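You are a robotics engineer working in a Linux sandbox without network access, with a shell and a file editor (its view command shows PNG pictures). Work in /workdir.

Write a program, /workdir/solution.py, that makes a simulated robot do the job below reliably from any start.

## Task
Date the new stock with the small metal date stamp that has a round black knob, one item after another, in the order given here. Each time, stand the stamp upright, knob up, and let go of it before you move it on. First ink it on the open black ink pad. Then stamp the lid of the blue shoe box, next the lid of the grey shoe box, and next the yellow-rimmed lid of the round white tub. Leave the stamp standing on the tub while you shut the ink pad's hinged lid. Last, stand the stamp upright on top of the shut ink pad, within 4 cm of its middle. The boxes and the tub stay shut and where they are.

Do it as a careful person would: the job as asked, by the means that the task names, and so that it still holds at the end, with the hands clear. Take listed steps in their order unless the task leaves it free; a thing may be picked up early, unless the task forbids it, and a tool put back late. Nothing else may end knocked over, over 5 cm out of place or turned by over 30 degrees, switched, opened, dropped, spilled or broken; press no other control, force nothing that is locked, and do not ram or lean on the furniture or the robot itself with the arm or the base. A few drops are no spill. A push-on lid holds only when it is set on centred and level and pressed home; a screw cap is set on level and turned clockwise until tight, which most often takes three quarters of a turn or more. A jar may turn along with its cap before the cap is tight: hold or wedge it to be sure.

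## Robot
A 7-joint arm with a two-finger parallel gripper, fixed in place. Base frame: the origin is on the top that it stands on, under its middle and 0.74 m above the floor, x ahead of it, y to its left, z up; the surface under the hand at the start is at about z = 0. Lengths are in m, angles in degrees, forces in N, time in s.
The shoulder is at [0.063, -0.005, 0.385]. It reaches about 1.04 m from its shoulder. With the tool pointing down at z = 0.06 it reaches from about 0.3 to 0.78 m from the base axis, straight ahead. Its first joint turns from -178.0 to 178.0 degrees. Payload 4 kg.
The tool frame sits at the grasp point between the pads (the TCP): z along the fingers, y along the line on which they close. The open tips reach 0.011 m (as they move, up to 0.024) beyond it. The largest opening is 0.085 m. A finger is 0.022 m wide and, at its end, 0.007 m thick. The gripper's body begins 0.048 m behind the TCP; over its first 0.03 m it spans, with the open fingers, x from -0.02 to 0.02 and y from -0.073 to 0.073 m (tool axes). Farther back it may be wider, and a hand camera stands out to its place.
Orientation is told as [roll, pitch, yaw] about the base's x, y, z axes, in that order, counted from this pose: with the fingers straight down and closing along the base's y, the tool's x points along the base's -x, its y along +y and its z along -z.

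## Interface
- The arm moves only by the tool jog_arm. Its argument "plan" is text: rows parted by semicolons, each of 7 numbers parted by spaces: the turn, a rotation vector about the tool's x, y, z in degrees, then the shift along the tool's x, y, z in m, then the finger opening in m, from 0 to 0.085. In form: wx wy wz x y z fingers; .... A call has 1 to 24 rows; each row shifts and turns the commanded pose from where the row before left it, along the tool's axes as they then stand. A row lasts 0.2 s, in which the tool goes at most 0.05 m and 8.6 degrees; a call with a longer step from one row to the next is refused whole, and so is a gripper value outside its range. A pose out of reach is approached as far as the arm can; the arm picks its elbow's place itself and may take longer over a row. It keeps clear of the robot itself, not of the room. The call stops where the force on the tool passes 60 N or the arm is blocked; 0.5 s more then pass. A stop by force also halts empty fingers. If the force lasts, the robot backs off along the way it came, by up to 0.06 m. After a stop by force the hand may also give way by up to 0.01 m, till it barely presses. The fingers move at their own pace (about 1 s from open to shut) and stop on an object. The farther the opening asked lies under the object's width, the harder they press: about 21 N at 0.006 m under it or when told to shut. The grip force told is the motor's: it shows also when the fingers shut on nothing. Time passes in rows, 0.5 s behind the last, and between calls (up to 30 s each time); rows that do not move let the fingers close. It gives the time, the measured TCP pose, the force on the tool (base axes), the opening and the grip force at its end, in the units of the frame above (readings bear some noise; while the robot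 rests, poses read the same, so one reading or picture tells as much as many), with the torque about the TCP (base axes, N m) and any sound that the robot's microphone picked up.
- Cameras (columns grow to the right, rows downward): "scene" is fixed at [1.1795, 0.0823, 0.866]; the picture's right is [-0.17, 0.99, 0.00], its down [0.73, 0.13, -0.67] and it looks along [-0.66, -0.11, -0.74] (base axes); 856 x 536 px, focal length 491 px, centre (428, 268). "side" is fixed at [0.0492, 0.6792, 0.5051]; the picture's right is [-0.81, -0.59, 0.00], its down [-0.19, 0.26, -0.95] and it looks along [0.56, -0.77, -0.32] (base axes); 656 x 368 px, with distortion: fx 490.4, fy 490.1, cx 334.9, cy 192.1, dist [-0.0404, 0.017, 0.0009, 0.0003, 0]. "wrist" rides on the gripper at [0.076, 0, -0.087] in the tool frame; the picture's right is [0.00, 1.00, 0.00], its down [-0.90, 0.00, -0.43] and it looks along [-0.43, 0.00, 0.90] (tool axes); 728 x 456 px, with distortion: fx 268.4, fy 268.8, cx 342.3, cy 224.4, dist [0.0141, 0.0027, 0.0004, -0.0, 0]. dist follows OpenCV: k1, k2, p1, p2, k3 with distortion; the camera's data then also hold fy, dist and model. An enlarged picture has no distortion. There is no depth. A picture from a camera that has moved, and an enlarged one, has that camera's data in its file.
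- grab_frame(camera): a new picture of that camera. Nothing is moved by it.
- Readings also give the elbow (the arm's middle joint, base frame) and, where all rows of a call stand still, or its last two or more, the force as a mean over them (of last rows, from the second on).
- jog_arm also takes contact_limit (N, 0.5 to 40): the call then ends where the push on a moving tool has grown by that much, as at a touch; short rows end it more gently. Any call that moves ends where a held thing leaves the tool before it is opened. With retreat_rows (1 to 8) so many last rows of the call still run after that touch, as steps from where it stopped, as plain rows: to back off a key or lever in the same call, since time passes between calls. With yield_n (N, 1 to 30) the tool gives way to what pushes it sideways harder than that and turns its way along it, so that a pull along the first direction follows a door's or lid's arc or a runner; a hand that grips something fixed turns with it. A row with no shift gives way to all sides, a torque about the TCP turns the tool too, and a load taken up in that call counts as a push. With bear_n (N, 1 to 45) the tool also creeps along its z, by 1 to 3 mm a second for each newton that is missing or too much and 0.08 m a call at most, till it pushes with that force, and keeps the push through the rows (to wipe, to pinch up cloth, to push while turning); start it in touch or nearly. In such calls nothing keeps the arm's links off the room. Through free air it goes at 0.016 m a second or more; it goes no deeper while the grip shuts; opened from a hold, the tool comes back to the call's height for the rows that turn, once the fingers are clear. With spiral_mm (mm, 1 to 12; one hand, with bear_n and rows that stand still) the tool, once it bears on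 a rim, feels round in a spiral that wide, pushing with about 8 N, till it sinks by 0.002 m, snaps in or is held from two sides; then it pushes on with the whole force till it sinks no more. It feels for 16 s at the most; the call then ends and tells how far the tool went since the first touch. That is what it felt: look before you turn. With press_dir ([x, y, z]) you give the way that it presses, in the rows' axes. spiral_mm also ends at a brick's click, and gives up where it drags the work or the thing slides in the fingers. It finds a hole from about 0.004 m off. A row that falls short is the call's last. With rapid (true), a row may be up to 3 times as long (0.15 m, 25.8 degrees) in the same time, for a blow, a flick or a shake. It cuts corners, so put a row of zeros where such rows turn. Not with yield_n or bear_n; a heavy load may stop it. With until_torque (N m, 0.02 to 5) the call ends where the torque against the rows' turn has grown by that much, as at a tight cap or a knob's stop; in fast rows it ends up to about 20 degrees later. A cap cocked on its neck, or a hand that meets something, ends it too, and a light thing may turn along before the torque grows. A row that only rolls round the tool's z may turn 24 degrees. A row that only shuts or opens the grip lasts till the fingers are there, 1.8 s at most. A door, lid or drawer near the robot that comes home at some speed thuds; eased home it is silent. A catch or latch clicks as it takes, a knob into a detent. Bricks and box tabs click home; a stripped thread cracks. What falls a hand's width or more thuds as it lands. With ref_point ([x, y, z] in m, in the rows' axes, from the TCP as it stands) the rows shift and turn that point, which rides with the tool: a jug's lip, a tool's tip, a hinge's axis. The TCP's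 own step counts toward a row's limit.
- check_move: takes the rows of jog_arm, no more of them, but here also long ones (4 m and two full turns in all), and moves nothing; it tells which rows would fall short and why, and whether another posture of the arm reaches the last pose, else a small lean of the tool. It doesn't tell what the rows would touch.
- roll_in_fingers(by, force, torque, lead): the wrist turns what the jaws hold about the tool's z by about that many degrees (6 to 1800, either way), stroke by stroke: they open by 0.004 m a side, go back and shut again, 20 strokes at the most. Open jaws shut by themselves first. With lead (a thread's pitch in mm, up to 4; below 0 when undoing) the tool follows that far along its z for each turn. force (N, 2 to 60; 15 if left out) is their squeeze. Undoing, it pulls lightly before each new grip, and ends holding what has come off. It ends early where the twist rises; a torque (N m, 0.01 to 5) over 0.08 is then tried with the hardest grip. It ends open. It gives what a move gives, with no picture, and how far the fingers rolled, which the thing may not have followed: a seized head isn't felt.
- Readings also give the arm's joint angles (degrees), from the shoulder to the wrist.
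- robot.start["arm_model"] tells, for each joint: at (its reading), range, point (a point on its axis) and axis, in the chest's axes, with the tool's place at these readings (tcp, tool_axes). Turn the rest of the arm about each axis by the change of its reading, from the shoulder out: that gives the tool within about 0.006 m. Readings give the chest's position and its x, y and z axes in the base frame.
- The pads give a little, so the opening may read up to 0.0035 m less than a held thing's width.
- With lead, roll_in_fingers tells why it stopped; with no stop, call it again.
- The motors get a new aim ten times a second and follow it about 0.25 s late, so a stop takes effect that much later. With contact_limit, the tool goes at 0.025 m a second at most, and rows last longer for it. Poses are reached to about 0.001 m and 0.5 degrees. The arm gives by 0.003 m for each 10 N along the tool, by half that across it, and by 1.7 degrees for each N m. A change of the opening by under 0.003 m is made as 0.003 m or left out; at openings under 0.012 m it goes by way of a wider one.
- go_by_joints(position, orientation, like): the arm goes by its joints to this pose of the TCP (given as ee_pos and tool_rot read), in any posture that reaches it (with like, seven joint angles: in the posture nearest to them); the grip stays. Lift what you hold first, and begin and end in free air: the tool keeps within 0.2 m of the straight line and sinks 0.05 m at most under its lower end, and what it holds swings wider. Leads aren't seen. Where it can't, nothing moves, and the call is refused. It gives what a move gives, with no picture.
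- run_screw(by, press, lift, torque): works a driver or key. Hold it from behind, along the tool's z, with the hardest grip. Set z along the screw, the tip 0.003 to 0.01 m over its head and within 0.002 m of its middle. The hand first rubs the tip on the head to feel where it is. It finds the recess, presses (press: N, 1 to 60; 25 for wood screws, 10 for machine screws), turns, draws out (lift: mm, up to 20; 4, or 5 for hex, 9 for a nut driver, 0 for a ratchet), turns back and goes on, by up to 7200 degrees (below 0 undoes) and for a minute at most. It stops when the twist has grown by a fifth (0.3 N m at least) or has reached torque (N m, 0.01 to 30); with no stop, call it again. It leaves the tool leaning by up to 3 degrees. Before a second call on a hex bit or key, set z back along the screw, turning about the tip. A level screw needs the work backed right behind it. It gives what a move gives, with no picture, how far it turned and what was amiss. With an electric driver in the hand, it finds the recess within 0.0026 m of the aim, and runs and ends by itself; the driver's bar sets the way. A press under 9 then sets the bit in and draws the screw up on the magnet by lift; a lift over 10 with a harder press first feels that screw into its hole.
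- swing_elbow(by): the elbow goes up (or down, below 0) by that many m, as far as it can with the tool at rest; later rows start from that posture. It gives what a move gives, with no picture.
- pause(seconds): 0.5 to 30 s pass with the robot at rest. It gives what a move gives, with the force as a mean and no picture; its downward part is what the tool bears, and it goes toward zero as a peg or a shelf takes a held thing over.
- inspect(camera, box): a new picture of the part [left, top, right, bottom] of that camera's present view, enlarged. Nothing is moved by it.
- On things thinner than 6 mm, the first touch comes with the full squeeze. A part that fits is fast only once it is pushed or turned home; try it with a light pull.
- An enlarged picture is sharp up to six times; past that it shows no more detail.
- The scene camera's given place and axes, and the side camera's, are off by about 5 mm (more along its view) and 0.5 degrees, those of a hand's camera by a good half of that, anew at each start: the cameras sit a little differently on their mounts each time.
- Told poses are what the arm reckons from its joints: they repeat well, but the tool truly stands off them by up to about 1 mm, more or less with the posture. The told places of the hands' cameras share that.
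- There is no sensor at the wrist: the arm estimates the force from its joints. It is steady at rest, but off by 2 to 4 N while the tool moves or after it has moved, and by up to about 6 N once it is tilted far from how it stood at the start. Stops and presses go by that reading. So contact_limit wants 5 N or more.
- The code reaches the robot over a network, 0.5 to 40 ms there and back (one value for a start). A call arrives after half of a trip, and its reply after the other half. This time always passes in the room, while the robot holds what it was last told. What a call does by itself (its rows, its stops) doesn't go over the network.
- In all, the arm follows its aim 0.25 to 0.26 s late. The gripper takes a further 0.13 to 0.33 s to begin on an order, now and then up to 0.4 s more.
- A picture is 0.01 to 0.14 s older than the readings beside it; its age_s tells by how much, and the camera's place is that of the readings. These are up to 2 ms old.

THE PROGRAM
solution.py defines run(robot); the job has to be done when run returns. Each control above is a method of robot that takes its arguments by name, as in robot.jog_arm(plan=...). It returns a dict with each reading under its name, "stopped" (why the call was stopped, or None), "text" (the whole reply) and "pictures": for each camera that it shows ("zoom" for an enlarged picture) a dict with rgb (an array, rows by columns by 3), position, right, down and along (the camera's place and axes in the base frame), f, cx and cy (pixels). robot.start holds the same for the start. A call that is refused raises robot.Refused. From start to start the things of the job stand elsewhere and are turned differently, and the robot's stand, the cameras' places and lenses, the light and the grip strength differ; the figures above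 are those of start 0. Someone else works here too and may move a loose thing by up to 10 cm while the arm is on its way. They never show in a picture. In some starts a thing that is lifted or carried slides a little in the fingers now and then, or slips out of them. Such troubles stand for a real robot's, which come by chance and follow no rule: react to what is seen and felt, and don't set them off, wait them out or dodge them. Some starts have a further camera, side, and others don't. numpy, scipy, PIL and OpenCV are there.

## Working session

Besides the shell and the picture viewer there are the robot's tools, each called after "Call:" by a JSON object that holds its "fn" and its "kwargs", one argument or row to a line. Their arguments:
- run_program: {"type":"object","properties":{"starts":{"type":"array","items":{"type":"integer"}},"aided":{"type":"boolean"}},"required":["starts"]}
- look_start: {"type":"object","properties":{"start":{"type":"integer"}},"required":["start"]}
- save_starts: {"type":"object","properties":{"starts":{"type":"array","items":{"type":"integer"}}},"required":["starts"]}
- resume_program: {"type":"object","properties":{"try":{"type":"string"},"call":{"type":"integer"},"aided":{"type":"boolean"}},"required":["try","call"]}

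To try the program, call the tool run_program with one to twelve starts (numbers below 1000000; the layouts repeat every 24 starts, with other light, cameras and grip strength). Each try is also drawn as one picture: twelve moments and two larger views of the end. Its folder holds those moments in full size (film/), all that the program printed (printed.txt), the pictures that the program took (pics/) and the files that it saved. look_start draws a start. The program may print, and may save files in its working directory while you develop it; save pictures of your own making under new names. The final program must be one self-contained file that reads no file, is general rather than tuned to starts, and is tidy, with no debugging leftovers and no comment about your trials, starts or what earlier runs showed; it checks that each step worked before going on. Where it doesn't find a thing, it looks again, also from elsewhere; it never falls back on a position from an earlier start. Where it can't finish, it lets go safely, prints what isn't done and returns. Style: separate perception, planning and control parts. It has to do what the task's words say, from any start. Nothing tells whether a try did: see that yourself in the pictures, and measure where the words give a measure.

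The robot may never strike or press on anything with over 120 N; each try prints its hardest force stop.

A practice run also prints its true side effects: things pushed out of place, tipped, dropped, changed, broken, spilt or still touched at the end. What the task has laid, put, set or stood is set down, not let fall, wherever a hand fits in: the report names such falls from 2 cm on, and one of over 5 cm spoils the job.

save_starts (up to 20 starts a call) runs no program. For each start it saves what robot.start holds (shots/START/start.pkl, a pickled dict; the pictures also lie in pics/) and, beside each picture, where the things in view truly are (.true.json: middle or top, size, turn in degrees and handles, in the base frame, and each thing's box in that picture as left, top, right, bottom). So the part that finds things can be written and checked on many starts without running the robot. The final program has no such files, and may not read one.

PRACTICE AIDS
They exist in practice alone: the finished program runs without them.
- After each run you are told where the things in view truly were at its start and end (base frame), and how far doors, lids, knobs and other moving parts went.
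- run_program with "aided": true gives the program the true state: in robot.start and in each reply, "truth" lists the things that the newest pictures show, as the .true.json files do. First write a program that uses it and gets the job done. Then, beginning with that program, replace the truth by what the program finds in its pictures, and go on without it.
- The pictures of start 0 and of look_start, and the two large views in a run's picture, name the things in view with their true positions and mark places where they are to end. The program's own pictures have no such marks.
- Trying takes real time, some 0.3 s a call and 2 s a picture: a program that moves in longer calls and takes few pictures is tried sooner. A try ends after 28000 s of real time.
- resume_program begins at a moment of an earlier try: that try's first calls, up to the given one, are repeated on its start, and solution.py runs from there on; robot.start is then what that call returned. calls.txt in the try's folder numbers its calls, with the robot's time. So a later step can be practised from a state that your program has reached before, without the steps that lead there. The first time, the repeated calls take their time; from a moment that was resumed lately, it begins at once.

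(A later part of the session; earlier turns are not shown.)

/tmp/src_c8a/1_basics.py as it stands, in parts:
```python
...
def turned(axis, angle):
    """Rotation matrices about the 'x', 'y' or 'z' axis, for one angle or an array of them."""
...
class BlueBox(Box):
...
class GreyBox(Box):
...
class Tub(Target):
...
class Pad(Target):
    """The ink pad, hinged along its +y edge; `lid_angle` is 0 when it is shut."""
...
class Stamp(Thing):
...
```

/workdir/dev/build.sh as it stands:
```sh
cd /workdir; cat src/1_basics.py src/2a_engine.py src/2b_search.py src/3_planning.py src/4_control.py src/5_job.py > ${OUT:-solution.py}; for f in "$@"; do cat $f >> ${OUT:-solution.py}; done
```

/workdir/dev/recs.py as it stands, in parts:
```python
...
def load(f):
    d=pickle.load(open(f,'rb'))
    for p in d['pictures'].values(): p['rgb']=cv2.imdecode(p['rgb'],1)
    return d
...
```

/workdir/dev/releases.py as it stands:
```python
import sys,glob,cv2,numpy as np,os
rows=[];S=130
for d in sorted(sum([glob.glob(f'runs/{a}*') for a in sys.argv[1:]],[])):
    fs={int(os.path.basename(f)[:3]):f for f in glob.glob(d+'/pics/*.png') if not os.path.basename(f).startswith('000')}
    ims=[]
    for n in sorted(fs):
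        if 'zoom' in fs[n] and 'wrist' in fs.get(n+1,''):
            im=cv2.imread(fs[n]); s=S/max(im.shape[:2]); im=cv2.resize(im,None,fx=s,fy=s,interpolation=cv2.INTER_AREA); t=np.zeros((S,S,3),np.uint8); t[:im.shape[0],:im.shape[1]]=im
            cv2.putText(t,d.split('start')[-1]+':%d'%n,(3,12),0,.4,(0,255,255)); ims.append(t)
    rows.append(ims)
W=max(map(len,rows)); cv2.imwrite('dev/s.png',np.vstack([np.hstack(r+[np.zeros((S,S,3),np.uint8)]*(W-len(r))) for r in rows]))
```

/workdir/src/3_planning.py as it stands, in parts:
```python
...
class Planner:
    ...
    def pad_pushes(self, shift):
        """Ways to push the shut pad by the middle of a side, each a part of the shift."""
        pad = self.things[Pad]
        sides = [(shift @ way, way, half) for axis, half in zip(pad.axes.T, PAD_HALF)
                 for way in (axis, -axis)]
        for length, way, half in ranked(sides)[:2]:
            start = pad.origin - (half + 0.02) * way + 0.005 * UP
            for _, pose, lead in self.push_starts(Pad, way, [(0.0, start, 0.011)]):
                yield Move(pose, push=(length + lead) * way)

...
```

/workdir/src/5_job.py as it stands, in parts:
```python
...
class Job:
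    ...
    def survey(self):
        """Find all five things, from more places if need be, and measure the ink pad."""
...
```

Call:
{"fn": "run_program", "kwargs": {
  "starts": [2,5,6,7,12,23],
  "aided": true
}}

```text
start 2: the program ran to its end; ended at 93 s after 46 calls; force stops 0; side effects: none; picture: runs/039_start2/film.png
truly, at the start (base frame, m): date stamp middle [0.411, 0.31, 0.041], turned -179.0 degrees; ink pad middle [0.438, 0.469, 0.007], turned -167.0 degrees; box lid middle [0.729, 0.418, 0.102], turned -135.0 degrees; box lid middle [0.432, 0.121, 0.102], turned -135.0 degrees; lid middle [0.702, 0.678, 0.106], turned -57.0 degrees; ink pad lid middle [0.45, 0.416, 0.04], turned to 110.1 degrees (shut 0.0, open 180.0)
truly, at the end (base frame, m): date stamp middle [0.411, 0.31, 0.041], turned -179.0 degrees; ink pad middle [0.485, 0.479, 0.007], turned -168.0 degrees; box lid middle [0.729, 0.418, 0.102], turned -135.0 degrees; box lid middle [0.432, 0.121, 0.102], turned -135.0 degrees; lid middle [0.702, 0.678, 0.106], turned -57.0 degrees; ink pad lid middle [0.485, 0.479, 0.014], turned to -0.0 degrees (shut 0.0, open 180.0); shoe box middle [0.729, 0.418, 0.058], turned -135.0 degrees; shoe box middle [0.432, 0.121, 0.058], turned -135.0 degrees; soda crystals tub middle [0.702, 0.678, 0.054], turned -57.0 degrees
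truly, parts that move: ink pad lid turns from 0 (shut) to 180 (open) degrees: 110.1 at the start, -0 to 110.1 on the way, -0 at the end
want [ 0.085 -0.006  0.   ] pad yaw 13
   push Move([0.374, 0.453, 0.031, -1.658, -20.0, 0.0] [0.05, 0.012, 0.0] False)
MOVED 77.6 ink pad [0.438, 0.469, 0.007] [0.485, 0.479, 0.007] -167.0 -168.0
calls 46 pics 16 clock 92.7 cpu 15 {'take_stamp': 0, 'put_stamp': 0, 'push_stamp': 0, 'find': 0, 'shut_pad': 2, 'go_home': 1}

start 5: the program ran to its end; ended at 79 s after 43 calls; force stops 0; side effects: none; picture: runs/039_start5/film.png
truly, at the start (base frame, m): date stamp middle [0.346, 0.077, 0.041], turned -125.0 degrees; ink pad middle [0.846, 0.073, 0.007], turned 26.0 degrees; box lid middle [0.97, -0.22, 0.102], turned 180.0 degrees; box lid middle [0.55, -0.22, 0.102], turned 180.0 degrees; lid middle [1.053, 0.021, 0.106], turned -178.0 degrees; ink pad lid middle [0.822, 0.122, 0.04], turned to 110.1 degrees (shut 0.0, open 180.0); green-striped trainer middle [0.182, -0.331, 0.447], turned -90.0 degrees; shoe box middle [0.55, -0.22, 0.058], turned 180.0 degrees
truly, at the end (base frame, m): date stamp middle [0.346, 0.077, 0.041], turned -125.0 degrees; ink pad middle [0.81, 0.054, 0.007], turned 26.0 degrees; box lid middle [0.97, -0.22, 0.102], turned 180.0 degrees; box lid middle [0.55, -0.22, 0.102], turned 180.0 degrees; lid middle [1.053, 0.021, 0.106], turned -178.0 degrees; ink pad lid middle [0.81, 0.054, 0.014], turned to -0.0 degrees (shut 0.0, open 180.0); soda crystals tub middle [1.053, 0.021, 0.054], turned -178.0 degrees; shoe box middle [0.97, -0.22, 0.058], turned 180.0 degrees; shoe box middle [0.55, -0.22, 0.058], turned 180.0 degrees
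truly, parts that move: ink pad lid turns from 0 (shut) to 180 (open) degrees: 110.1 at the start, -0 to 110.1 on the way, -0 at the end
want [-0.069 -0.01   0.   ] pad yaw -154
   push Move([0.901, 0.104, 0.031, 11.175, 30.0, 0.0] [-0.04, -0.019, 0.0] False)
MOVED 68.9 ink pad [0.846, 0.073, 0.007] [0.81, 0.054, 0.007] 26.0 26.0
calls 43 pics 16 clock 78.8 cpu 13 {'take_stamp': 0, 'put_stamp': 0, 'push_stamp': 0, 'find': 0, 'shut_pad': 2, 'go_home': 1}

start 6: the program ran to its end; ended at 86 s after 47 calls; force stops 0; side effects: none; picture: runs/039_start6/film.png
truly, at the start (base frame, m): date stamp middle [0.326, 0.24, 0.041], turned -114.0 degrees; ink pad middle [0.52, 0.215, 0.007], turned 164.0 degrees; box lid middle [0.82, -0.047, 0.102], turned 180.0 degrees; box lid middle [0.4, -0.047, 0.102], turned 180.0 degrees; lid middle [0.673, 0.187, 0.106], turned 69.0 degrees; ink pad lid middle [0.505, 0.162, 0.04], turned to 110.1 degrees (shut 0.0, open 180.0)
truly, at the end (base frame, m): date stamp middle [0.326, 0.24, 0.041], turned -114.0 degrees; ink pad middle [0.449, 0.229, 0.007], turned 163.0 degrees; box lid middle [0.82, -0.047, 0.102], turned 180.0 degrees; box lid middle [0.4, -0.047, 0.102], turned 180.0 degrees; lid middle [0.673, 0.187, 0.106], turned 69.0 degrees; ink pad lid middle [0.449, 0.229, 0.014], turned to -0.0 degrees (shut 0.0, open 180.0); soda crystals tub middle [0.673, 0.187, 0.054], turned 69.0 degrees; shoe box middle [0.4, -0.047, 0.058], turned 180.0 degrees
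truly, parts that move: ink pad lid turns from 0 (shut) to 180 (open) degrees: 110.1 at the start, -0 to 110.1 on the way, -0 at the end
want [-0.068 -0.004  0.   ] pad yaw 164
   push Move([0.58, 0.198, 0.031, -15.666, 30.0, 0.0] [-0.041, 0.012, 0.0] False)
MOVED 69.5 ink pad [0.52, 0.215, 0.007] [0.449, 0.229, 0.007] 164.0 163.0
calls 47 pics 16 clock 86.1 cpu 14 {'take_stamp': 0, 'put_stamp': 0, 'push_stamp': 0, 'find': 0, 'shut_pad': 2, 'go_home': 1}

start 7: the program ran to its end; ended at 69 s after 40 calls; force stops 0; side effects: none; picture: runs/039_start7/film.png
truly, at the start (base frame, m): date stamp middle [0.564, 0.419, 0.041], turned -131.0 degrees; ink pad middle [0.552, 0.07, 0.007], turned -3.0 degrees; box lid middle [0.294, -0.17, 0.102], turned 90.0 degrees; box lid middle [0.294, 0.25, 0.102], turned 90.0 degrees; lid middle [0.481, -0.089, 0.106], turned -23.0 degrees; ink pad lid middle [0.555, 0.124, 0.04], turned to 110.1 degrees (shut 0.0, open 180.0); green-striped trainer middle [0.07, 0.618, 0.447], turned 180.0 degrees; shoe box middle [0.294, 0.25, 0.058], turned 90.0 degrees; trail shoe middle [0.062, 0.619, 0.278], turned -179.0 degrees; green-striped trainer middle [0.069, 0.731, 0.446], turned 179.0 degrees; knit trainer middle [0.055, 0.628, 0.623], turned -178.0 degrees; trail shoe middle [0.06, 0.731, 0.277], turned 179.0 degrees; mesh trainer middle [0.062, 0.629, 0.101], turned -179.0 degrees
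truly, at the end (base frame, m): date stamp middle [0.564, 0.419, 0.041], turned -131.0 degrees; ink pad middle [0.55, 0.038, 0.007], turned -2.0 degrees; box lid middle [0.294, -0.17, 0.102], turned 90.0 degrees; box lid middle [0.294, 0.25, 0.102], turned 90.0 degrees; lid middle [0.481, -0.089, 0.106], turned -23.0 degrees; ink pad lid middle [0.55, 0.038, 0.014], turned to -0.0 degrees (shut 0.0, open 180.0); soda crystals tub middle [0.481, -0.089, 0.054], turned -23.0 degrees; shoe box middle [0.294, -0.17, 0.058], turned 90.0 degrees; shoe box middle [0.294, 0.25, 0.058], turned 90.0 degrees
truly, parts that move: ink pad lid turns from 0 (shut) to 180 (open) degrees: 110.1 at the start, -0 to 110.1 on the way, -0 at the end
want [ 0.011 -0.055  0.   ] pad yaw -4
   push Move([0.555, 0.124, 0.029, -3.516, 0.0, 0.0] [-0.002, -0.038, -0.0] False)
MOVED 61.1 ink pad [0.552, 0.07, 0.007] [0.55, 0.038, 0.007] -3.0 -2.0
calls 40 pics 16 clock 69.2 cpu 15 {'take_stamp': 0, 'put_stamp': 0, 'push_stamp': 0, 'find': 0, 'shut_pad': 2, 'go_home': 1}

start 12: the program ran to its end; ended at 73 s after 40 calls; force stops 0; side effects: none; picture: runs/039_start12/film.png
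truly, at the start (base frame, m): date stamp middle [0.351, -0.098, 0.041], turned 19.0 degrees; ink pad middle [0.455, -0.035, 0.007], turned -88.0 degrees; box lid middle [0.861, -0.27, 0.102], turned 180.0 degrees; box lid middle [0.441, -0.27, 0.102], turned 180.0 degrees; lid middle [0.918, -0.018, 0.106], turned 59.0 degrees; ink pad lid middle [0.509, -0.033, 0.04], turned to 110.1 degrees (shut 0.0, open 180.0)
truly, at the end (base frame, m): date stamp middle [0.351, -0.098, 0.041], turned 19.0 degrees; ink pad middle [0.488, -0.034, 0.007], turned -89.0 degrees; box lid middle [0.861, -0.27, 0.102], turned 180.0 degrees; box lid middle [0.441, -0.27, 0.102], turned 180.0 degrees; lid middle [0.918, -0.018, 0.106], turned 59.0 degrees; ink pad lid middle [0.488, -0.034, 0.014], turned to -0.0 degrees (shut 0.0, open 180.0); shoe box middle [0.441, -0.27, 0.058], turned 180.0 degrees
truly, parts that move: ink pad lid turns from 0 (shut) to 180 (open) degrees: 110.1 at the start, -0 to 110.1 on the way, -0 at the end
want [0.061 0.016 0.   ] pad yaw -88
   push Move([0.399, -0.036, 0.03, 32.47, -5.0, 0.0] [0.042, 0.002, 0.0] False)
MOVED 64.6 ink pad [0.455, -0.035, 0.007] [0.488, -0.034, 0.007] -88.0 -89.0
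calls 40 pics 16 clock 73.2 cpu 15 {'take_stamp': 0, 'put_stamp': 0, 'push_stamp': 0, 'find': 0, 'shut_pad': 2, 'go_home': 1}

start 23: the program ran to its end; ended at 78 s after 44 calls; force stops 0; side effects: none; picture: runs/039_start23/film.png
truly, at the start (base frame, m): date stamp middle [0.329, 0.176, 0.041], turned -8.0 degrees; ink pad middle [0.59, 0.54, 0.007], turned -152.0 degrees; box lid middle [0.769, 0.387, 0.102], turned -135.0 degrees; box lid middle [0.472, 0.09, 0.102], turned -135.0 degrees; lid middle [0.71, 0.711, 0.106], turned 13.0 degrees; ink pad lid middle [0.615, 0.492, 0.04], turned to 110.1 degrees (shut 0.0, open 180.0)
truly, at the end (base frame, m): date stamp middle [0.329, 0.176, 0.041], turned -8.0 degrees; ink pad middle [0.559, 0.525, 0.007], turned -152.0 degrees; box lid middle [0.769, 0.387, 0.102], turned -135.0 degrees; box lid middle [0.472, 0.09, 0.102], turned -135.0 degrees; lid middle [0.71, 0.711, 0.106], turned 13.0 degrees; ink pad lid middle [0.559, 0.525, 0.014], turned to -0.0 degrees (shut 0.0, open 180.0); shoe box middle [0.769, 0.387, 0.058], turned -135.0 degrees; soda crystals tub middle [0.71, 0.711, 0.054], turned 13.0 degrees
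truly, parts that move: ink pad lid turns from 0 (shut) to 180 (open) degrees: 110.1 at the start, -0 to 110.1 on the way, -0 at the end
want [-0.036 -0.049  0.   ] pad yaw -152
   push Move([0.646, 0.571, 0.031, 27.71, 30.0, 0.0] [-0.034, -0.018, 0.0] False)
MOVED 67.8 ink pad [0.59, 0.54, 0.007] [0.559, 0.525, 0.007] -152.0 -152.0
calls 44 pics 16 clock 78.2 cpu 13 {'take_stamp': 0, 'put_stamp': 0, 'push_stamp': 0, 'find': 0, 'shut_pad': 2, 'go_home': 1}
```

```bash
cd /workdir; sed -i 's/\[(0.0, start, 0.011)\]/[(0.0, start, 0.006)]/' src/3_planning.py; python3 - <<'E'
import pickle,numpy as np
s=pickle.load(open('shots/6/start.pkl','rb'))
m={k:(np.array(v).tolist()) for k,v in s['arm_model'].items()}
open('dev/resume54.py','w').write('''

MODEL=%r
_run0=run
def run(robot):
    class R:
        def __getattr__(s,n): return getattr(robot,n)
    r=R(); st=dict(robot.jog_arm(plan='0 0 0 0 0 0 0.085')); st['arm_model']=MODEL; st['pictures']={c:robot.grab_frame(camera=c)['pictures'][c] for c in('scene','side','wrist')}; r.start=st
    old=Job.steps
    def steps(self):
        def fake():
            self.things[Pad]=Pad(np.array([.467,.233,0]),turned('z',172.),0.); self.things[Stamp]=Stamp(np.array([.672,.186,.111]),turned('z',152.))
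            self.things.update({Tub:Tub(np.array([.673,.187,0])),BlueBox:BlueBox(np.array([.82,-.047,0])),GreyBox:GreyBox(np.array([.4,-.047,0]))})
            self.survey(); self.pad_place=np.array([.52,.215,0]); return True
        return [('fake',fake)]+old(self)[5:]
    Job.steps=steps
    _run0(r)
'''%m)
E
bash dev/build.sh dev/tap.py dev/resume54.py
```

```text
(no output)
```

Call:
{"fn": "resume_program", "kwargs": {
  "try": "028_start54",
  "call": 103,
  "aided": true
}}

```text
start 54: the program ran to its end; ended at 234 s after 49 calls; force stops 0; side effects: none; picture: runs/040_start54/film.png
truly, at the start (base frame, m): date stamp middle [0.326, 0.24, 0.041], turned -114.0 degrees; ink pad middle [0.52, 0.215, 0.007], turned 164.0 degrees; box lid middle [0.82, -0.047, 0.102], turned -180.0 degrees; box lid middle [0.4, -0.047, 0.102], turned -180.0 degrees; lid middle [0.673, 0.187, 0.106], turned 69.0 degrees; ink pad lid middle [0.505, 0.163, 0.04], turned to 110.1 degrees (shut 0.0, open 180.0)
truly, at the end (base frame, m): date stamp middle [0.494, 0.229, 0.056], turned 163.0 degrees; ink pad middle [0.494, 0.229, 0.007], turned 172.0 degrees; box lid middle [0.82, -0.047, 0.102], turned -180.0 degrees; box lid middle [0.4, -0.047, 0.102], turned -180.0 degrees; lid middle [0.673, 0.187, 0.106], turned 69.0 degrees; ink pad lid middle [0.494, 0.229, 0.014], turned to -0.0 degrees (shut 0.0, open 180.0); soda crystals tub middle [0.673, 0.187, 0.054], turned 69.0 degrees; shoe box middle [0.4, -0.047, 0.058], turned -180.0 degrees
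truly, parts that move: ink pad lid turns from 0 (shut) to 180 (open) degrees: 110.1 at the start, -0 to 110.1 on the way, -0 at the end
MOVED 197.4 ink pad [0.467, 0.233, 0.007] [0.494, 0.229, 0.007] 172.0 172.0
calls 45 pics 17 clock 233.7 cpu 15 {'take_stamp': 1, 'put_stamp': 1, 'push_stamp': 0, 'find': 0, 'shut_pad': 1, 'go_home': 1}
```

```bash
cd /workdir; bash dev/build.sh; python3 dev/unused.py; awk 'length>100' solution.py; cp -r src /tmp/src_c8b
```

```text
unused ['_', '__init__', 'run']
undefined set()
```

Call:
{"fn": "run_program", "kwargs": {
  "starts": [66,67,68,69,70,78,102,1200,2407,5011,7777,12345]
}}

```text
start 66: the program ran to its end; ended at 197 s after 126 calls; force stops 0; side effects: none; picture: runs/041_start66/film.png
truly, at the start (base frame, m): date stamp middle [0.521, 0.188, 0.041], turned -86.0 degrees; ink pad middle [0.552, 0.084, 0.007], turned 162.0 degrees; box lid middle [0.826, -0.22, 0.102], turned 180.0 degrees; box lid middle [0.406, -0.22, 0.102], turned 180.0 degrees; lid middle [0.816, 0.005, 0.106], turned -87.0 degrees; ink pad lid middle [0.535, 0.032, 0.04], turned to 110.1 degrees (shut 0.0, open 180.0); shoe box middle [0.406, -0.22, 0.058], turned 180.0 degrees; green-striped trainer middle [0.132, -0.381, 0.447], turned -90.0 degrees; trail shoe middle [0.131, -0.388, 0.278], turned -89.0 degrees
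truly, at the end (base frame, m): date stamp middle [0.552, 0.083, 0.056], turned 161.0 degrees; ink pad middle [0.552, 0.084, 0.007], turned 162.0 degrees; box lid middle [0.826, -0.22, 0.102], turned 180.0 degrees; box lid middle [0.406, -0.22, 0.102], turned 180.0 degrees; lid middle [0.816, 0.005, 0.106], turned -87.0 degrees; ink pad lid middle [0.552, 0.084, 0.014], turned to -0.0 degrees (shut 0.0, open 180.0); soda crystals tub middle [0.816, 0.005, 0.054], turned -87.0 degrees; shoe box middle [0.406, -0.22, 0.058], turned 180.0 degrees
truly, parts that move: ink pad lid turns from 0 (shut) to 180 (open) degrees: 110.1 at the start, -0 to 110.1 on the way, -0 at the end

start 67: the program ran to its end; ended at 208 s after 136 calls; force stops 0; side effects: none; picture: runs/041_start67/film.png
truly, at the start (base frame, m): date stamp middle [0.407, 0.165, 0.041], turned -111.0 degrees; ink pad middle [0.559, 0.024, 0.007], turned 118.0 degrees; box lid middle [0.82, -0.175, 0.102], turned -180.0 degrees; box lid middle [0.4, -0.175, 0.102], turned -180.0 degrees; lid middle [0.939, 0.041, 0.106], turned -7.0 degrees; ink pad lid middle [0.511, -0.001, 0.04], turned to 110.1 degrees (shut 0.0, open 180.0); shoe box middle [0.4, -0.175, 0.058], turned -180.0 degrees; trail shoe middle [0.031, -0.288, 0.278], turned -89.0 degrees; green-striped trainer middle [0.032, -0.28, 0.447], turned -90.0 degrees; mesh trainer middle [0.021, -0.288, 0.101], turned -89.0 degrees
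truly, at the end (base frame, m): date stamp middle [0.556, 0.026, 0.056], turned 146.0 degrees; ink pad middle [0.559, 0.024, 0.007], turned 118.0 degrees; box lid middle [0.82, -0.175, 0.102], turned 180.0 degrees; box lid middle [0.4, -0.175, 0.102], turned -180.0 degrees; lid middle [0.939, 0.041, 0.106], turned -7.0 degrees; ink pad lid middle [0.559, 0.024, 0.014], turned to -0.0 degrees (shut 0.0, open 180.0); shoe box middle [0.4, -0.175, 0.058], turned -180.0 degrees; shoe box middle [0.82, -0.175, 0.058], turned 180.0 degrees
truly, parts that move: ink pad lid turns from 0 (shut) to 180 (open) degrees: 110.1 at the start, -0 to 110.1 on the way, -0 at the end

start 68: the program ran to its end; ended at 215 s after 141 calls; force stops 0; side effects: none; picture: runs/041_start68/film.png
truly, at the start (base frame, m): date stamp middle [0.343, 0.009, 0.041], turned -84.0 degrees; ink pad middle [0.622, 0.055, 0.007], turned 13.0 degrees; box lid middle [0.875, -0.27, 0.102], turned 180.0 degrees; box lid middle [0.455, -0.27, 0.102], turned 180.0 degrees; lid middle [0.837, 0.017, 0.106], turned 122.0 degrees; ink pad lid middle [0.61, 0.108, 0.04], turned to 110.1 degrees (shut 0.0, open 180.0); shoe box middle [0.455, -0.27, 0.058], turned 180.0 degrees; green-striped trainer middle [0.182, -0.431, 0.447], turned -90.0 degrees; trail shoe middle [0.181, -0.438, 0.278], turned -89.0 degrees
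truly, at the end (base frame, m): date stamp middle [0.621, 0.056, 0.056], turned -167.0 degrees; ink pad middle [0.622, 0.055, 0.007], turned 13.0 degrees; box lid middle [0.875, -0.27, 0.102], turned 180.0 degrees; box lid middle [0.455, -0.27, 0.102], turned 180.0 degrees; lid middle [0.837, 0.017, 0.106], turned 122.0 degrees; ink pad lid middle [0.622, 0.055, 0.014], turned to -0.0 degrees (shut 0.0, open 180.0); soda crystals tub middle [0.837, 0.017, 0.054], turned 122.0 degrees; shoe box middle [0.455, -0.27, 0.058], turned 180.0 degrees
truly, parts that move: ink pad lid turns from 0 (shut) to 180 (open) degrees: 110.1 at the start, -0 to 110.1 on the way, -0 at the end

start 69: the program ran to its end; ended at 187 s after 128 calls; force stops 0; side effects: none; picture: runs/041_start69/film.png
truly, at the start (base frame, m): date stamp middle [0.422, 0.406, 0.041], turned -155.0 degrees; ink pad middle [0.473, 0.092, 0.007], turned 132.0 degrees; box lid middle [0.278, -0.17, 0.102], turned 90.0 degrees; box lid middle [0.278, 0.25, 0.102], turned 90.0 degrees; lid middle [0.495, -0.218, 0.106], turned 16.0 degrees; ink pad lid middle [0.433, 0.055, 0.04], turned to 110.1 degrees (shut 0.0, open 180.0); trail shoe middle [0.062, 0.619, 0.278], turned -179.0 degrees; shoe box middle [0.278, 0.25, 0.058], turned 90.0 degrees; green-striped trainer middle [0.07, 0.618, 0.447], turned 180.0 degrees; mesh trainer middle [0.062, 0.629, 0.101], turned -179.0 degrees; trail shoe middle [0.06, 0.731, 0.277], turned 179.0 degrees
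truly, at the end (base frame, m): date stamp middle [0.474, 0.094, 0.056], turned -119.0 degrees; ink pad middle [0.473, 0.092, 0.007], turned 132.0 degrees; box lid middle [0.278, -0.17, 0.102], turned 90.0 degrees; box lid middle [0.278, 0.25, 0.102], turned 90.0 degrees; lid middle [0.495, -0.218, 0.106], turned 16.0 degrees; ink pad lid middle [0.473, 0.092, 0.014], turned to -0.0 degrees (shut 0.0, open 180.0); shoe box middle [0.278, 0.25, 0.058], turned 90.0 degrees; soda crystals tub middle [0.495, -0.218, 0.054], turned 16.0 degrees; shoe box middle [0.278, -0.17, 0.058], turned 90.0 degrees
truly, parts that move: ink pad lid turns from 0 (shut) to 180 (open) degrees: 110.1 at the start, -0 to 110.1 on the way, -0 at the end

start 70: the program ran to its end; ended at 225 s after 137 calls; force stops 0; side effects: none; picture: runs/041_start70/film.png
truly, at the start (base frame, m): date stamp middle [0.308, -0.053, 0.041], turned -144.0 degrees; ink pad middle [0.525, 0.11, 0.007], turned -149.0 degrees; box lid middle [0.87, -0.294, 0.102], turned 180.0 degrees; box lid middle [0.45, -0.294, 0.102], turned 180.0 degrees; lid middle [0.797, 0.03, 0.106], turned 121.0 degrees; ink pad lid middle [0.553, 0.063, 0.04], turned to 110.1 degrees (shut 0.0, open 180.0); green-striped trainer middle [0.082, -0.331, 0.447], turned -90.0 degrees; trail shoe middle [0.081, -0.338, 0.278], turned -89.0 degrees; green-striped trainer middle [-0.031, -0.331, 0.446], turned -91.0 degrees; shoe box middle [0.45, -0.294, 0.058], turned 180.0 degrees; trail shoe middle [-0.031, -0.34, 0.277], turned -91.0 degrees; mesh trainer middle [0.071, -0.338, 0.101], turned -89.0 degrees
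truly, at the end (base frame, m): date stamp middle [0.524, 0.108, 0.056], turned 60.0 degrees; ink pad middle [0.525, 0.11, 0.007], turned -149.0 degrees; box lid middle [0.87, -0.294, 0.102], turned 180.0 degrees; box lid middle [0.45, -0.294, 0.102], turned 180.0 degrees; lid middle [0.797, 0.03, 0.106], turned 121.0 degrees; ink pad lid middle [0.525, 0.11, 0.014], turned to -0.0 degrees (shut 0.0, open 180.0); soda crystals tub middle [0.797, 0.03, 0.054], turned 121.0 degrees; shoe box middle [0.45, -0.294, 0.058], turned 180.0 degrees
truly, parts that move: ink pad lid turns from 0 (shut) to 180 (open) degrees: 110.1 at the start, -0 to 110.2 on the way, -0 at the end

start 78: the program ran to its end; ended at 209 s after 125 calls; force stops 0; side effects: rack was pushed out of place; white lace loop was pushed out of place; white lace loop was pushed out of place; white lace end was pushed out of place; picture: runs/041_start78/film.png
truly, at the start (base frame, m): date stamp middle [0.326, 0.24, 0.041], turned -114.0 degrees; ink pad middle [0.52, 0.215, 0.007], turned 164.0 degrees; box lid middle [0.82, -0.047, 0.102], turned -180.0 degrees; box lid middle [0.4, -0.047, 0.102], turned -180.0 degrees; lid middle [0.673, 0.187, 0.106], turned 69.0 degrees; ink pad lid middle [0.505, 0.163, 0.04], turned to 110.1 degrees (shut 0.0, open 180.0); shoe box middle [0.4, -0.047, 0.058], turned -180.0 degrees
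truly, at the end (base frame, m): date stamp middle [0.521, 0.215, 0.056], turned 160.0 degrees; ink pad middle [0.52, 0.215, 0.007], turned 164.0 degrees; box lid middle [0.82, -0.047, 0.102], turned -180.0 degrees; box lid middle [0.4, -0.047, 0.102], turned 180.0 degrees; lid middle [0.673, 0.187, 0.106], turned 69.0 degrees; ink pad lid middle [0.52, 0.215, 0.014], turned to -0.0 degrees (shut 0.0, open 180.0); soda crystals tub middle [0.673, 0.187, 0.054], turned 69.0 degrees; shoe box middle [0.4, -0.047, 0.058], turned 180.0 degrees
truly, parts that move: ink pad lid turns from 0 (shut) to 180 (open) degrees: 110.1 at the start, -0 to 110.1 on the way, -0 at the end

start 102: the program ran to its end; ended at 198 s after 128 calls; force stops 0; side effects: rack was pushed out of place; white lace loop was pushed out of place; white lace loop was pushed out of place; white lace end was pushed out of place; picture: runs/041_start102/film.png
truly, at the start (base frame, m): date stamp middle [0.326, 0.24, 0.041], turned -114.0 degrees; ink pad middle [0.52, 0.215, 0.007], turned 164.0 degrees; box lid middle [0.82, -0.047, 0.102], turned -180.0 degrees; box lid middle [0.4, -0.047, 0.102], turned -180.0 degrees; lid middle [0.673, 0.187, 0.106], turned 69.0 degrees; ink pad lid middle [0.505, 0.163, 0.04], turned to 110.1 degrees (shut 0.0, open 180.0); shoe box middle [0.4, -0.047, 0.058], turned -180.0 degrees; soda crystals tub middle [0.673, 0.187, 0.054], turned 69.0 degrees
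truly, at the end (base frame, m): date stamp middle [0.522, 0.213, 0.056], turned 173.0 degrees; ink pad middle [0.52, 0.215, 0.007], turned 164.0 degrees; box lid middle [0.82, -0.047, 0.102], turned 180.0 degrees; box lid middle [0.4, -0.047, 0.102], turned 180.0 degrees; lid middle [0.673, 0.187, 0.106], turned 69.0 degrees; ink pad lid middle [0.52, 0.215, 0.014], turned to -0.0 degrees (shut 0.0, open 180.0); soda crystals tub middle [0.673, 0.187, 0.054], turned 69.0 degrees; shoe box middle [0.4, -0.047, 0.058], turned 180.0 degrees
truly, parts that move: ink pad lid turns from 0 (shut) to 180 (open) degrees: 110.1 at the start, -0 to 110.1 on the way, -0 at the end

start 1200: the program ran to its end; ended at 828 s after 496 calls; force stops 2, the hardest at 60 N; side effects: none; picture: runs/041_start1200/film.png
truly, at the start (base frame, m): date stamp middle [0.336, -0.033, 0.041], turned 72.0 degrees; ink pad middle [0.565, 0.048, 0.007], turned -113.0 degrees; box lid middle [0.82, -0.303, 0.102], turned 180.0 degrees; box lid middle [0.4, -0.303, 0.102], turned 180.0 degrees; lid middle [0.792, 0.167, 0.106], turned 119.0 degrees; ink pad lid middle [0.615, 0.027, 0.04], turned to 110.1 degrees (shut 0.0, open 180.0); shoe box middle [0.4, -0.303, 0.058], turned 180.0 degrees; shoe box middle [0.82, -0.303, 0.058], turned 180.0 degrees
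truly, at the end (base frame, m): date stamp middle [0.566, 0.047, 0.056], turned -15.0 degrees; ink pad middle [0.565, 0.048, 0.007], turned -113.0 degrees; box lid middle [0.82, -0.303, 0.102], turned 180.0 degrees; box lid middle [0.4, -0.303, 0.102], turned 180.0 degrees; lid middle [0.792, 0.167, 0.106], turned 119.0 degrees; ink pad lid middle [0.565, 0.048, 0.014], turned to -0.0 degrees (shut 0.0, open 180.0); soda crystals tub middle [0.792, 0.167, 0.054], turned 119.0 degrees; shoe box middle [0.4, -0.303, 0.058], turned 180.0 degrees
truly, parts that move: ink pad lid turns from 0 (shut) to 180 (open) degrees: 110.1 at the start, -0 to 110.1 on the way, -0 at the end

start 2407: the program ran to its end; ended at 182 s after 124 calls; force stops 0; side effects: none; picture: runs/041_start2407/film.png
truly, at the start (base frame, m): date stamp middle [0.564, 0.419, 0.041], turned -131.0 degrees; ink pad middle [0.552, 0.07, 0.007], turned -3.0 degrees; box lid middle [0.294, -0.17, 0.102], turned 90.0 degrees; box lid middle [0.294, 0.25, 0.102], turned 90.0 degrees; lid middle [0.481, -0.089, 0.106], turned -23.0 degrees; ink pad lid middle [0.555, 0.125, 0.04], turned to 110.1 degrees (shut 0.0, open 180.0); shoe box middle [0.294, 0.25, 0.058], turned 90.0 degrees; green-striped trainer middle [0.069, 0.618, 0.447], turned -180.0 degrees; trail shoe middle [0.062, 0.619, 0.278], turned -178.0 degrees
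truly, at the end (base frame, m): date stamp middle [0.553, 0.071, 0.056], turned -153.0 degrees; ink pad middle [0.552, 0.07, 0.007], turned -3.0 degrees; box lid middle [0.294, -0.17, 0.102], turned 90.0 degrees; box lid middle [0.294, 0.25, 0.102], turned 90.0 degrees; lid middle [0.481, -0.089, 0.106], turned -23.0 degrees; ink pad lid middle [0.552, 0.07, 0.014], turned to -0.0 degrees (shut 0.0, open 180.0); soda crystals tub middle [0.481, -0.089, 0.054], turned -23.0 degrees; shoe box middle [0.294, 0.25, 0.058], turned 90.0 degrees; shoe box middle [0.294, -0.17, 0.058], turned 90.0 degrees
truly, parts that move: ink pad lid turns from 0 (shut) to 180 (open) degrees: 110.1 at the start, -0 to 110.1 on the way, -0 at the end

start 5011: the program ran to its end; ended at 214 s after 138 calls; force stops 0; side effects: none; picture: runs/041_start5011/film.png
truly, at the start (base frame, m): date stamp middle [0.407, 0.165, 0.041], turned -111.0 degrees; ink pad middle [0.559, 0.024, 0.007], turned 118.0 degrees; box lid middle [0.82, -0.175, 0.102], turned -180.0 degrees; box lid middle [0.4, -0.175, 0.102], turned -180.0 degrees; lid middle [0.939, 0.041, 0.106], turned -7.0 degrees; ink pad lid middle [0.511, -0.001, 0.04], turned to 110.1 degrees (shut 0.0, open 180.0)
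truly, at the end (base frame, m): date stamp middle [0.557, 0.024, 0.056], turned 146.0 degrees; ink pad middle [0.559, 0.024, 0.007], turned 118.0 degrees; box lid middle [0.82, -0.175, 0.102], turned 180.0 degrees; box lid middle [0.4, -0.175, 0.102], turned -180.0 degrees; lid middle [0.939, 0.041, 0.106], turned -7.0 degrees; ink pad lid middle [0.559, 0.024, 0.014], turned to -0.0 degrees (shut 0.0, open 180.0); shoe box middle [0.4, -0.175, 0.058], turned -180.0 degrees; shoe box middle [0.82, -0.175, 0.058], turned 180.0 degrees
truly, parts that move: ink pad lid turns from 0 (shut) to 180 (open) degrees: 110.1 at the start, -0 to 110.1 on the way, -0 at the end

start 7777: the program ran to its end; ended at 266 s after 150 calls; force stops 0; side effects: none; picture: runs/041_start7777/film.png
truly, at the start (base frame, m): date stamp middle [0.367, -0.021, 0.041], turned 172.0 degrees; ink pad middle [0.459, 0.209, 0.007], turned 116.0 degrees; box lid middle [0.82, -0.277, 0.102], turned -180.0 degrees; box lid middle [0.4, -0.277, 0.102], turned -180.0 degrees; lid middle [0.677, -0.047, 0.106], turned 155.0 degrees; ink pad lid middle [0.41, 0.185, 0.04], turned to 110.1 degrees (shut 0.0, open 180.0); shoe box middle [0.4, -0.277, 0.058], turned -180.0 degrees; soda crystals tub middle [0.677, -0.047, 0.054], turned 155.0 degrees
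truly, at the end (base frame, m): date stamp middle [0.457, 0.209, 0.056], turned 65.0 degrees; ink pad middle [0.459, 0.209, 0.007], turned 116.0 degrees; box lid middle [0.82, -0.277, 0.102], turned -180.0 degrees; box lid middle [0.4, -0.277, 0.102], turned 180.0 degrees; lid middle [0.677, -0.047, 0.106], turned 155.0 degrees; ink pad lid middle [0.459, 0.209, 0.014], turned to -0.0 degrees (shut 0.0, open 180.0); soda crystals tub middle [0.677, -0.047, 0.054], turned 155.0 degrees
truly, parts that move: ink pad lid turns from 0 (shut) to 180 (open) degrees: 110.1 at the start, -0 to 110.1 on the way, -0 at the end

start 12345: the program ran to its end; ended at 210 s after 139 calls; force stops 0; side effects: none; picture: runs/041_start12345/film.png
truly, at the start (base frame, m): date stamp middle [0.356, 0.154, 0.041], turned 137.0 degrees; ink pad middle [0.645, 0.058, 0.007], turned -102.0 degrees; box lid middle [0.82, -0.128, 0.102], turned -180.0 degrees; box lid middle [0.4, -0.128, 0.102], turned -180.0 degrees; lid middle [0.862, 0.121, 0.106], turned 81.0 degrees; ink pad lid middle [0.698, 0.046, 0.04], turned to 110.1 degrees (shut 0.0, open 180.0); shoe box middle [0.4, -0.128, 0.058], turned -180.0 degrees
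truly, at the end (base frame, m): date stamp middle [0.644, 0.058, 0.056], turned 162.0 degrees; ink pad middle [0.645, 0.058, 0.007], turned -102.0 degrees; box lid middle [0.82, -0.128, 0.102], turned -180.0 degrees; box lid middle [0.4, -0.128, 0.102], turned -180.0 degrees; lid middle [0.862, 0.121, 0.106], turned 81.0 degrees; ink pad lid middle [0.645, 0.058, 0.014], turned to -0.0 degrees (shut 0.0, open 180.0); soda crystals tub middle [0.862, 0.121, 0.054], turned 81.0 degrees; shoe box middle [0.4, -0.128, 0.058], turned -180.0 degrees; shoe box middle [0.82, -0.128, 0.058], turned -180.0 degrees
truly, parts that move: ink pad lid turns from 0 (shut) to 180 (open) degrees: 110.1 at the start, -0 to 110.1 on the way, -0 at the end
```

```bash
cd /workdir; python3 dev/releases.py 041; for d in runs/041*; do echo $d $(grep -c pause $d/calls.txt) $(cat $d/printed.txt); done
```

```text
runs/041_start102 0
runs/041_start1200 0
runs/041_start12345 0
runs/041_start2407 0
runs/041_start5011 0
runs/041_start66 0
runs/041_start67 0
runs/041_start68 0
runs/041_start69 0
runs/041_start70 0
runs/041_start7777 0
runs/041_start78 0
```

View /workdir/dev/s.png

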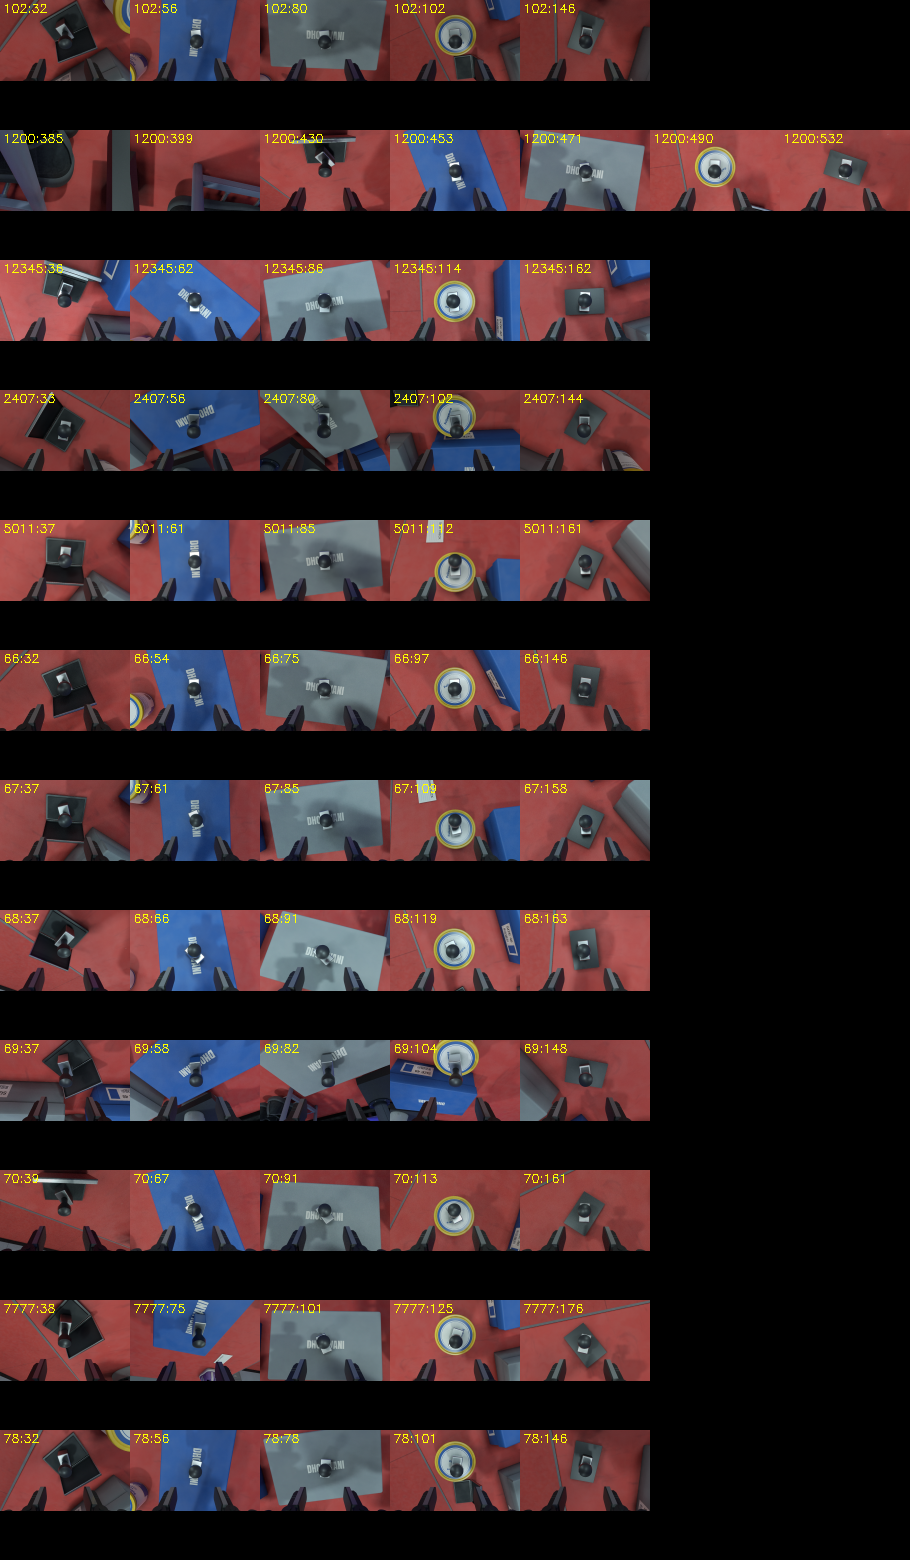

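View /workdir/runs/041_start78/film.png

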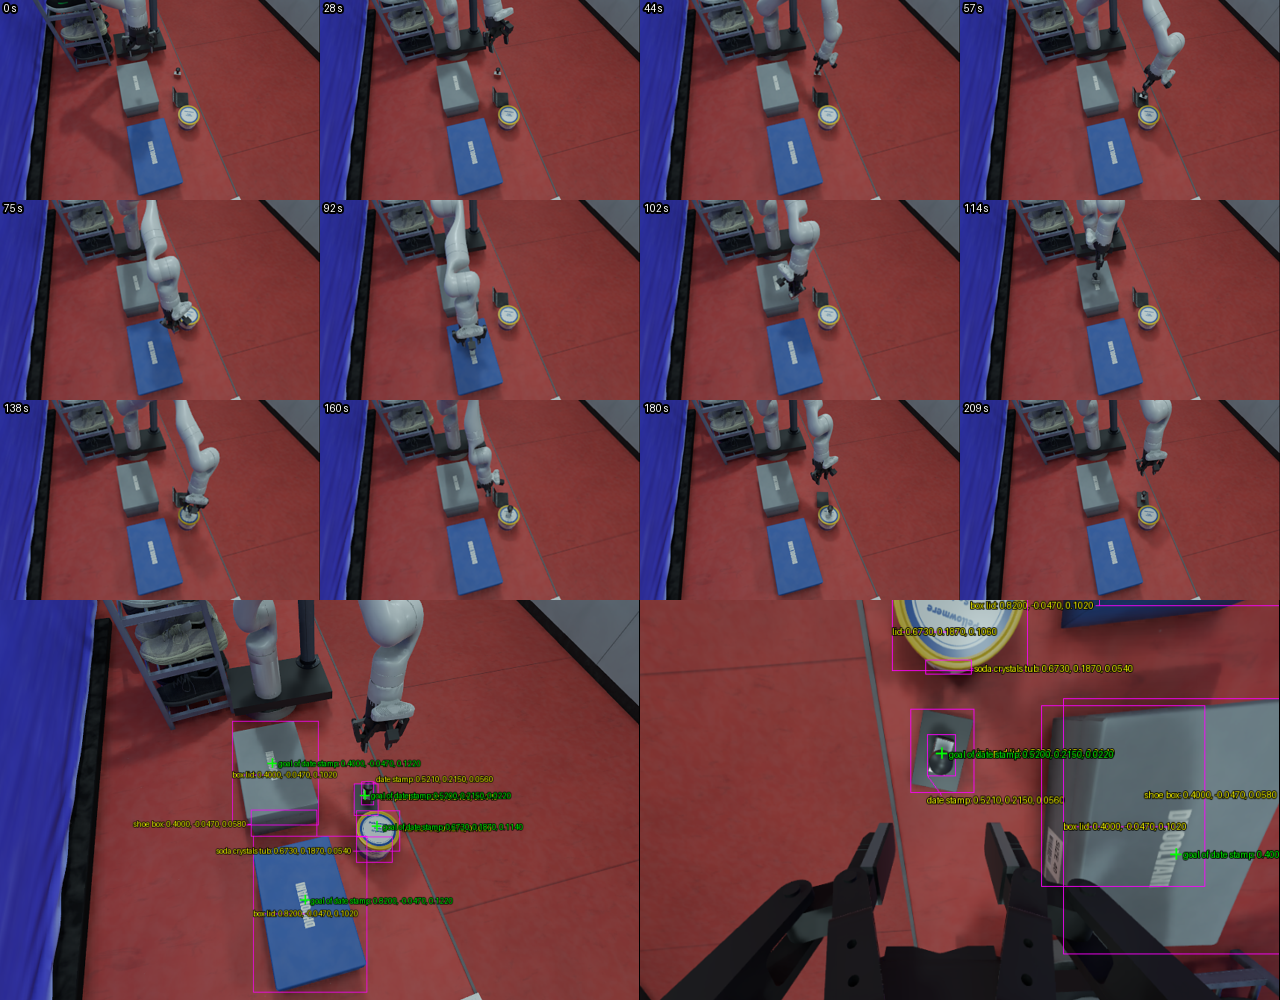

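View /workdir/runs/041_start1200/film.png

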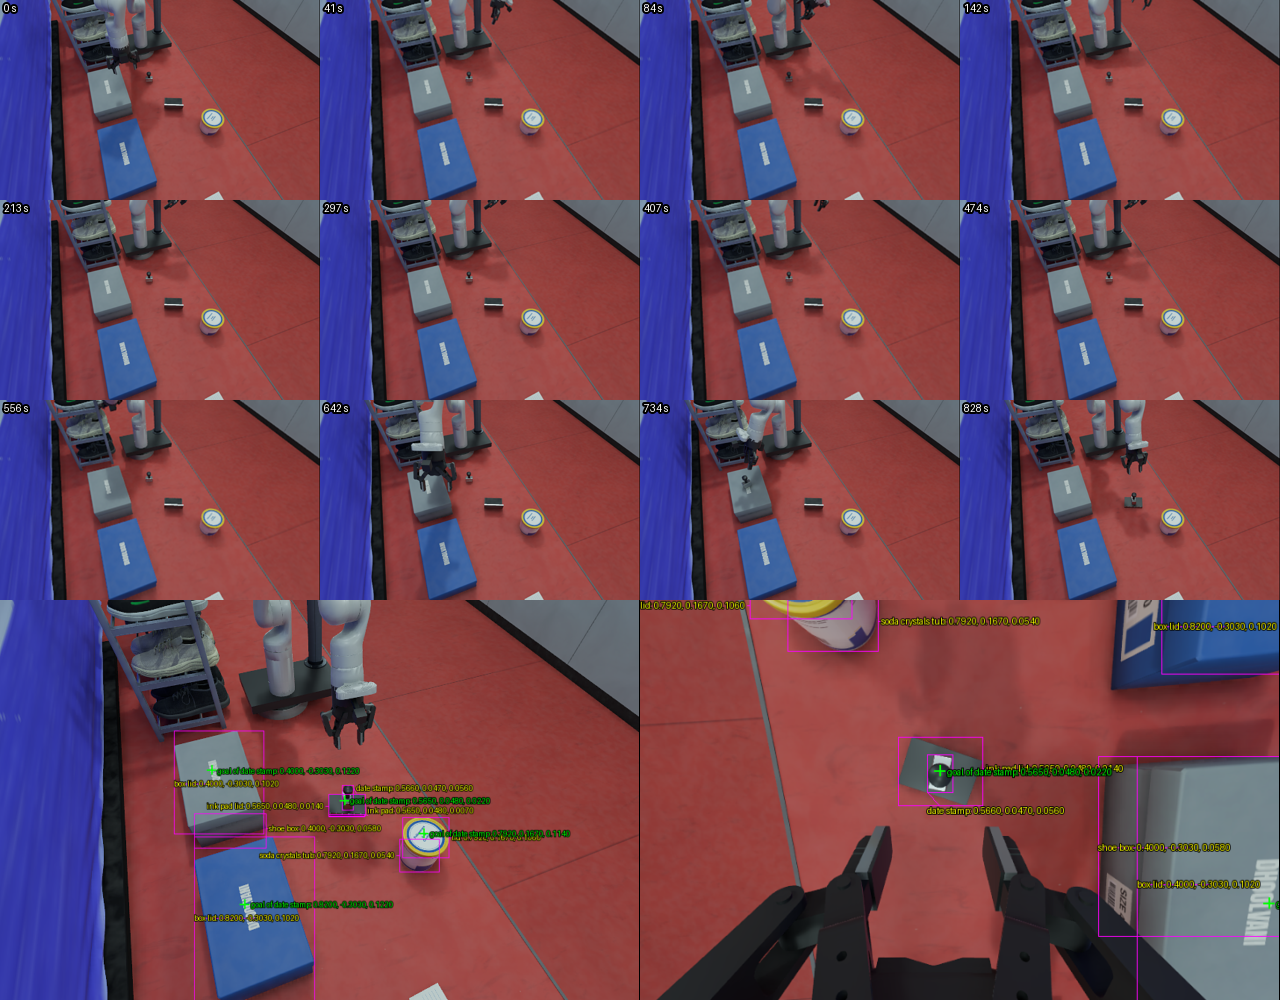

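```bash
cd /workdir; head -8 runs/041_start78/calls.txt; head -8 runs/041_start102/calls.txt; cat dev/offline_plan.py | head -40; python3 - <<'E'
import cv2,numpy as np,glob
ims=[]
for d in('78','102'):
    fs=sorted(glob.glob(f'runs/041_start{d}/pics/*scene.png'))[:2]
    ims.append(np.hstack([cv2.resize(cv2.imread(f),(640,400)) for f in fs]))
cv2.imwrite('dev/s.png',np.vstack(ims))
E
```

```text
1 20.7 s go_by_joints
2 24.4 s go_by_joints
3 28.1 s go_by_joints
4 28.1 s grab_frame
5 28.3 s grab_frame
6 28.3 s grab_frame
7 28.4 s grab_frame
8 30.9 s go_by_joints
1 15.5 s go_by_joints
2 17.1 s jog_arm
3 19.8 s go_by_joints
4 19.8 s grab_frame
5 19.8 s grab_frame
6 19.8 s grab_frame
7 19.9 s grab_frame
8 22.2 s go_by_joints
exec(open('dev/common.py').read())
for f in('src/1_basics.py','src/2a_engine.py','src/2b_search.py','src/3_planning.py','src/4_control.py','src/5_job.py','dev/vis.py'): exec(open(f).read())
class Fake:
    def __init__(s,st): s.start=st
def setup(n):
    s,k=shot(n); j=Job(Fake(s)); T=true_things(k)
    err=[round(1000*np.linalg.norm(j.things[k].origin-T[k].origin)) if k in j.things else None for k in KINDS]
    j.things.update(T); j.planner.note_table(); return j,err
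if __name__=='__main__':
  for n in range(int(sys.argv[1]),int(sys.argv[2])):
    t0=time.time(); j,err=setup(n); pl=j.planner; K=j.kinematics; line=f'{n} {err} '
    hand=pl.viewpoints(j.things[Pad],.27,4)[0]; j4=0; post=K.postures(frame_of(hand))
    assert np.allclose(K.forward(post)[2].axes,hand_axes(hand)) and np.allclose(K.forward(flipped(post))[2].origin,hand[:3])
    def go(goal,op,grip):
        global hand,j4
        global post
        r=pl.route(frame_of(hand),post,goal,op,grip)
        if r: j4=max(j4,r.first[3],r.last[3]); post=r.last; fl=np.abs(r.last-r.first)[4]>120
        hand=goal; return ('F' if fl else '') if r else '!'
    for i,kind in enumerate((Pad,BlueBox,GreyBox,Tub,Pad)):
        if i==4:
            sw=[next(pl.lid_ways(hand)).path]; line+=' lid(%d,%d)'%(K.swing(sw[0][0]),sw[0][0][4])+go(sw[0][0],READY_OPENING,None); j.things[Pad]=replace(j.things[Pad],lid_angle=0.)
        mv=next(pl.picks(kind,hand)); f=go(backed_off(mv.pose,.1),READY_OPENING,None); hand=mv.pose
        g=Grip.at(mv.pose,mv.hold,j.things.pop(Stamp)); pc=next(pl.placings(g,kind,hand)); lo=pl.lookouts(pc.pose,g,j.things[kind]); f+=go(lo[0],0.,g); f+=go(shifted(pc.pose,HOVER_HEIGHT*UP),0.,g)
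        j.things[Stamp]=g.stamp.placed_in(frame_of(pc.pose)); hand=backed_off(pc.pose,.1)
        line+=' %s[L%d %d>%d o%d c%.0f+%.0f%s%s%s]'%(kind.__name__[0],mv.pose[4],K.swing(mv.pose),K.swing(pc.pose),1000*level_distance(j.things[Stamp].origin,j.things[kind].origin),pl.arm_cost(K.postures(frame_of(mv.pose[None])))[0],pl.arm_cost(K.postures(frame_of(pc.pose[None])))[0],'' if pc.on_target else ' STOPOVER',' b%du%d'%(100*level_distance(lo[0],pc.pose),100*(lo[0][2]-pc.pose[2])+.1) if len(lo)>1 else ' NOLOOK',f)
    print(line,'J4',round(j4),'%.0fs'%(time.time()-t0),flush=True)
```

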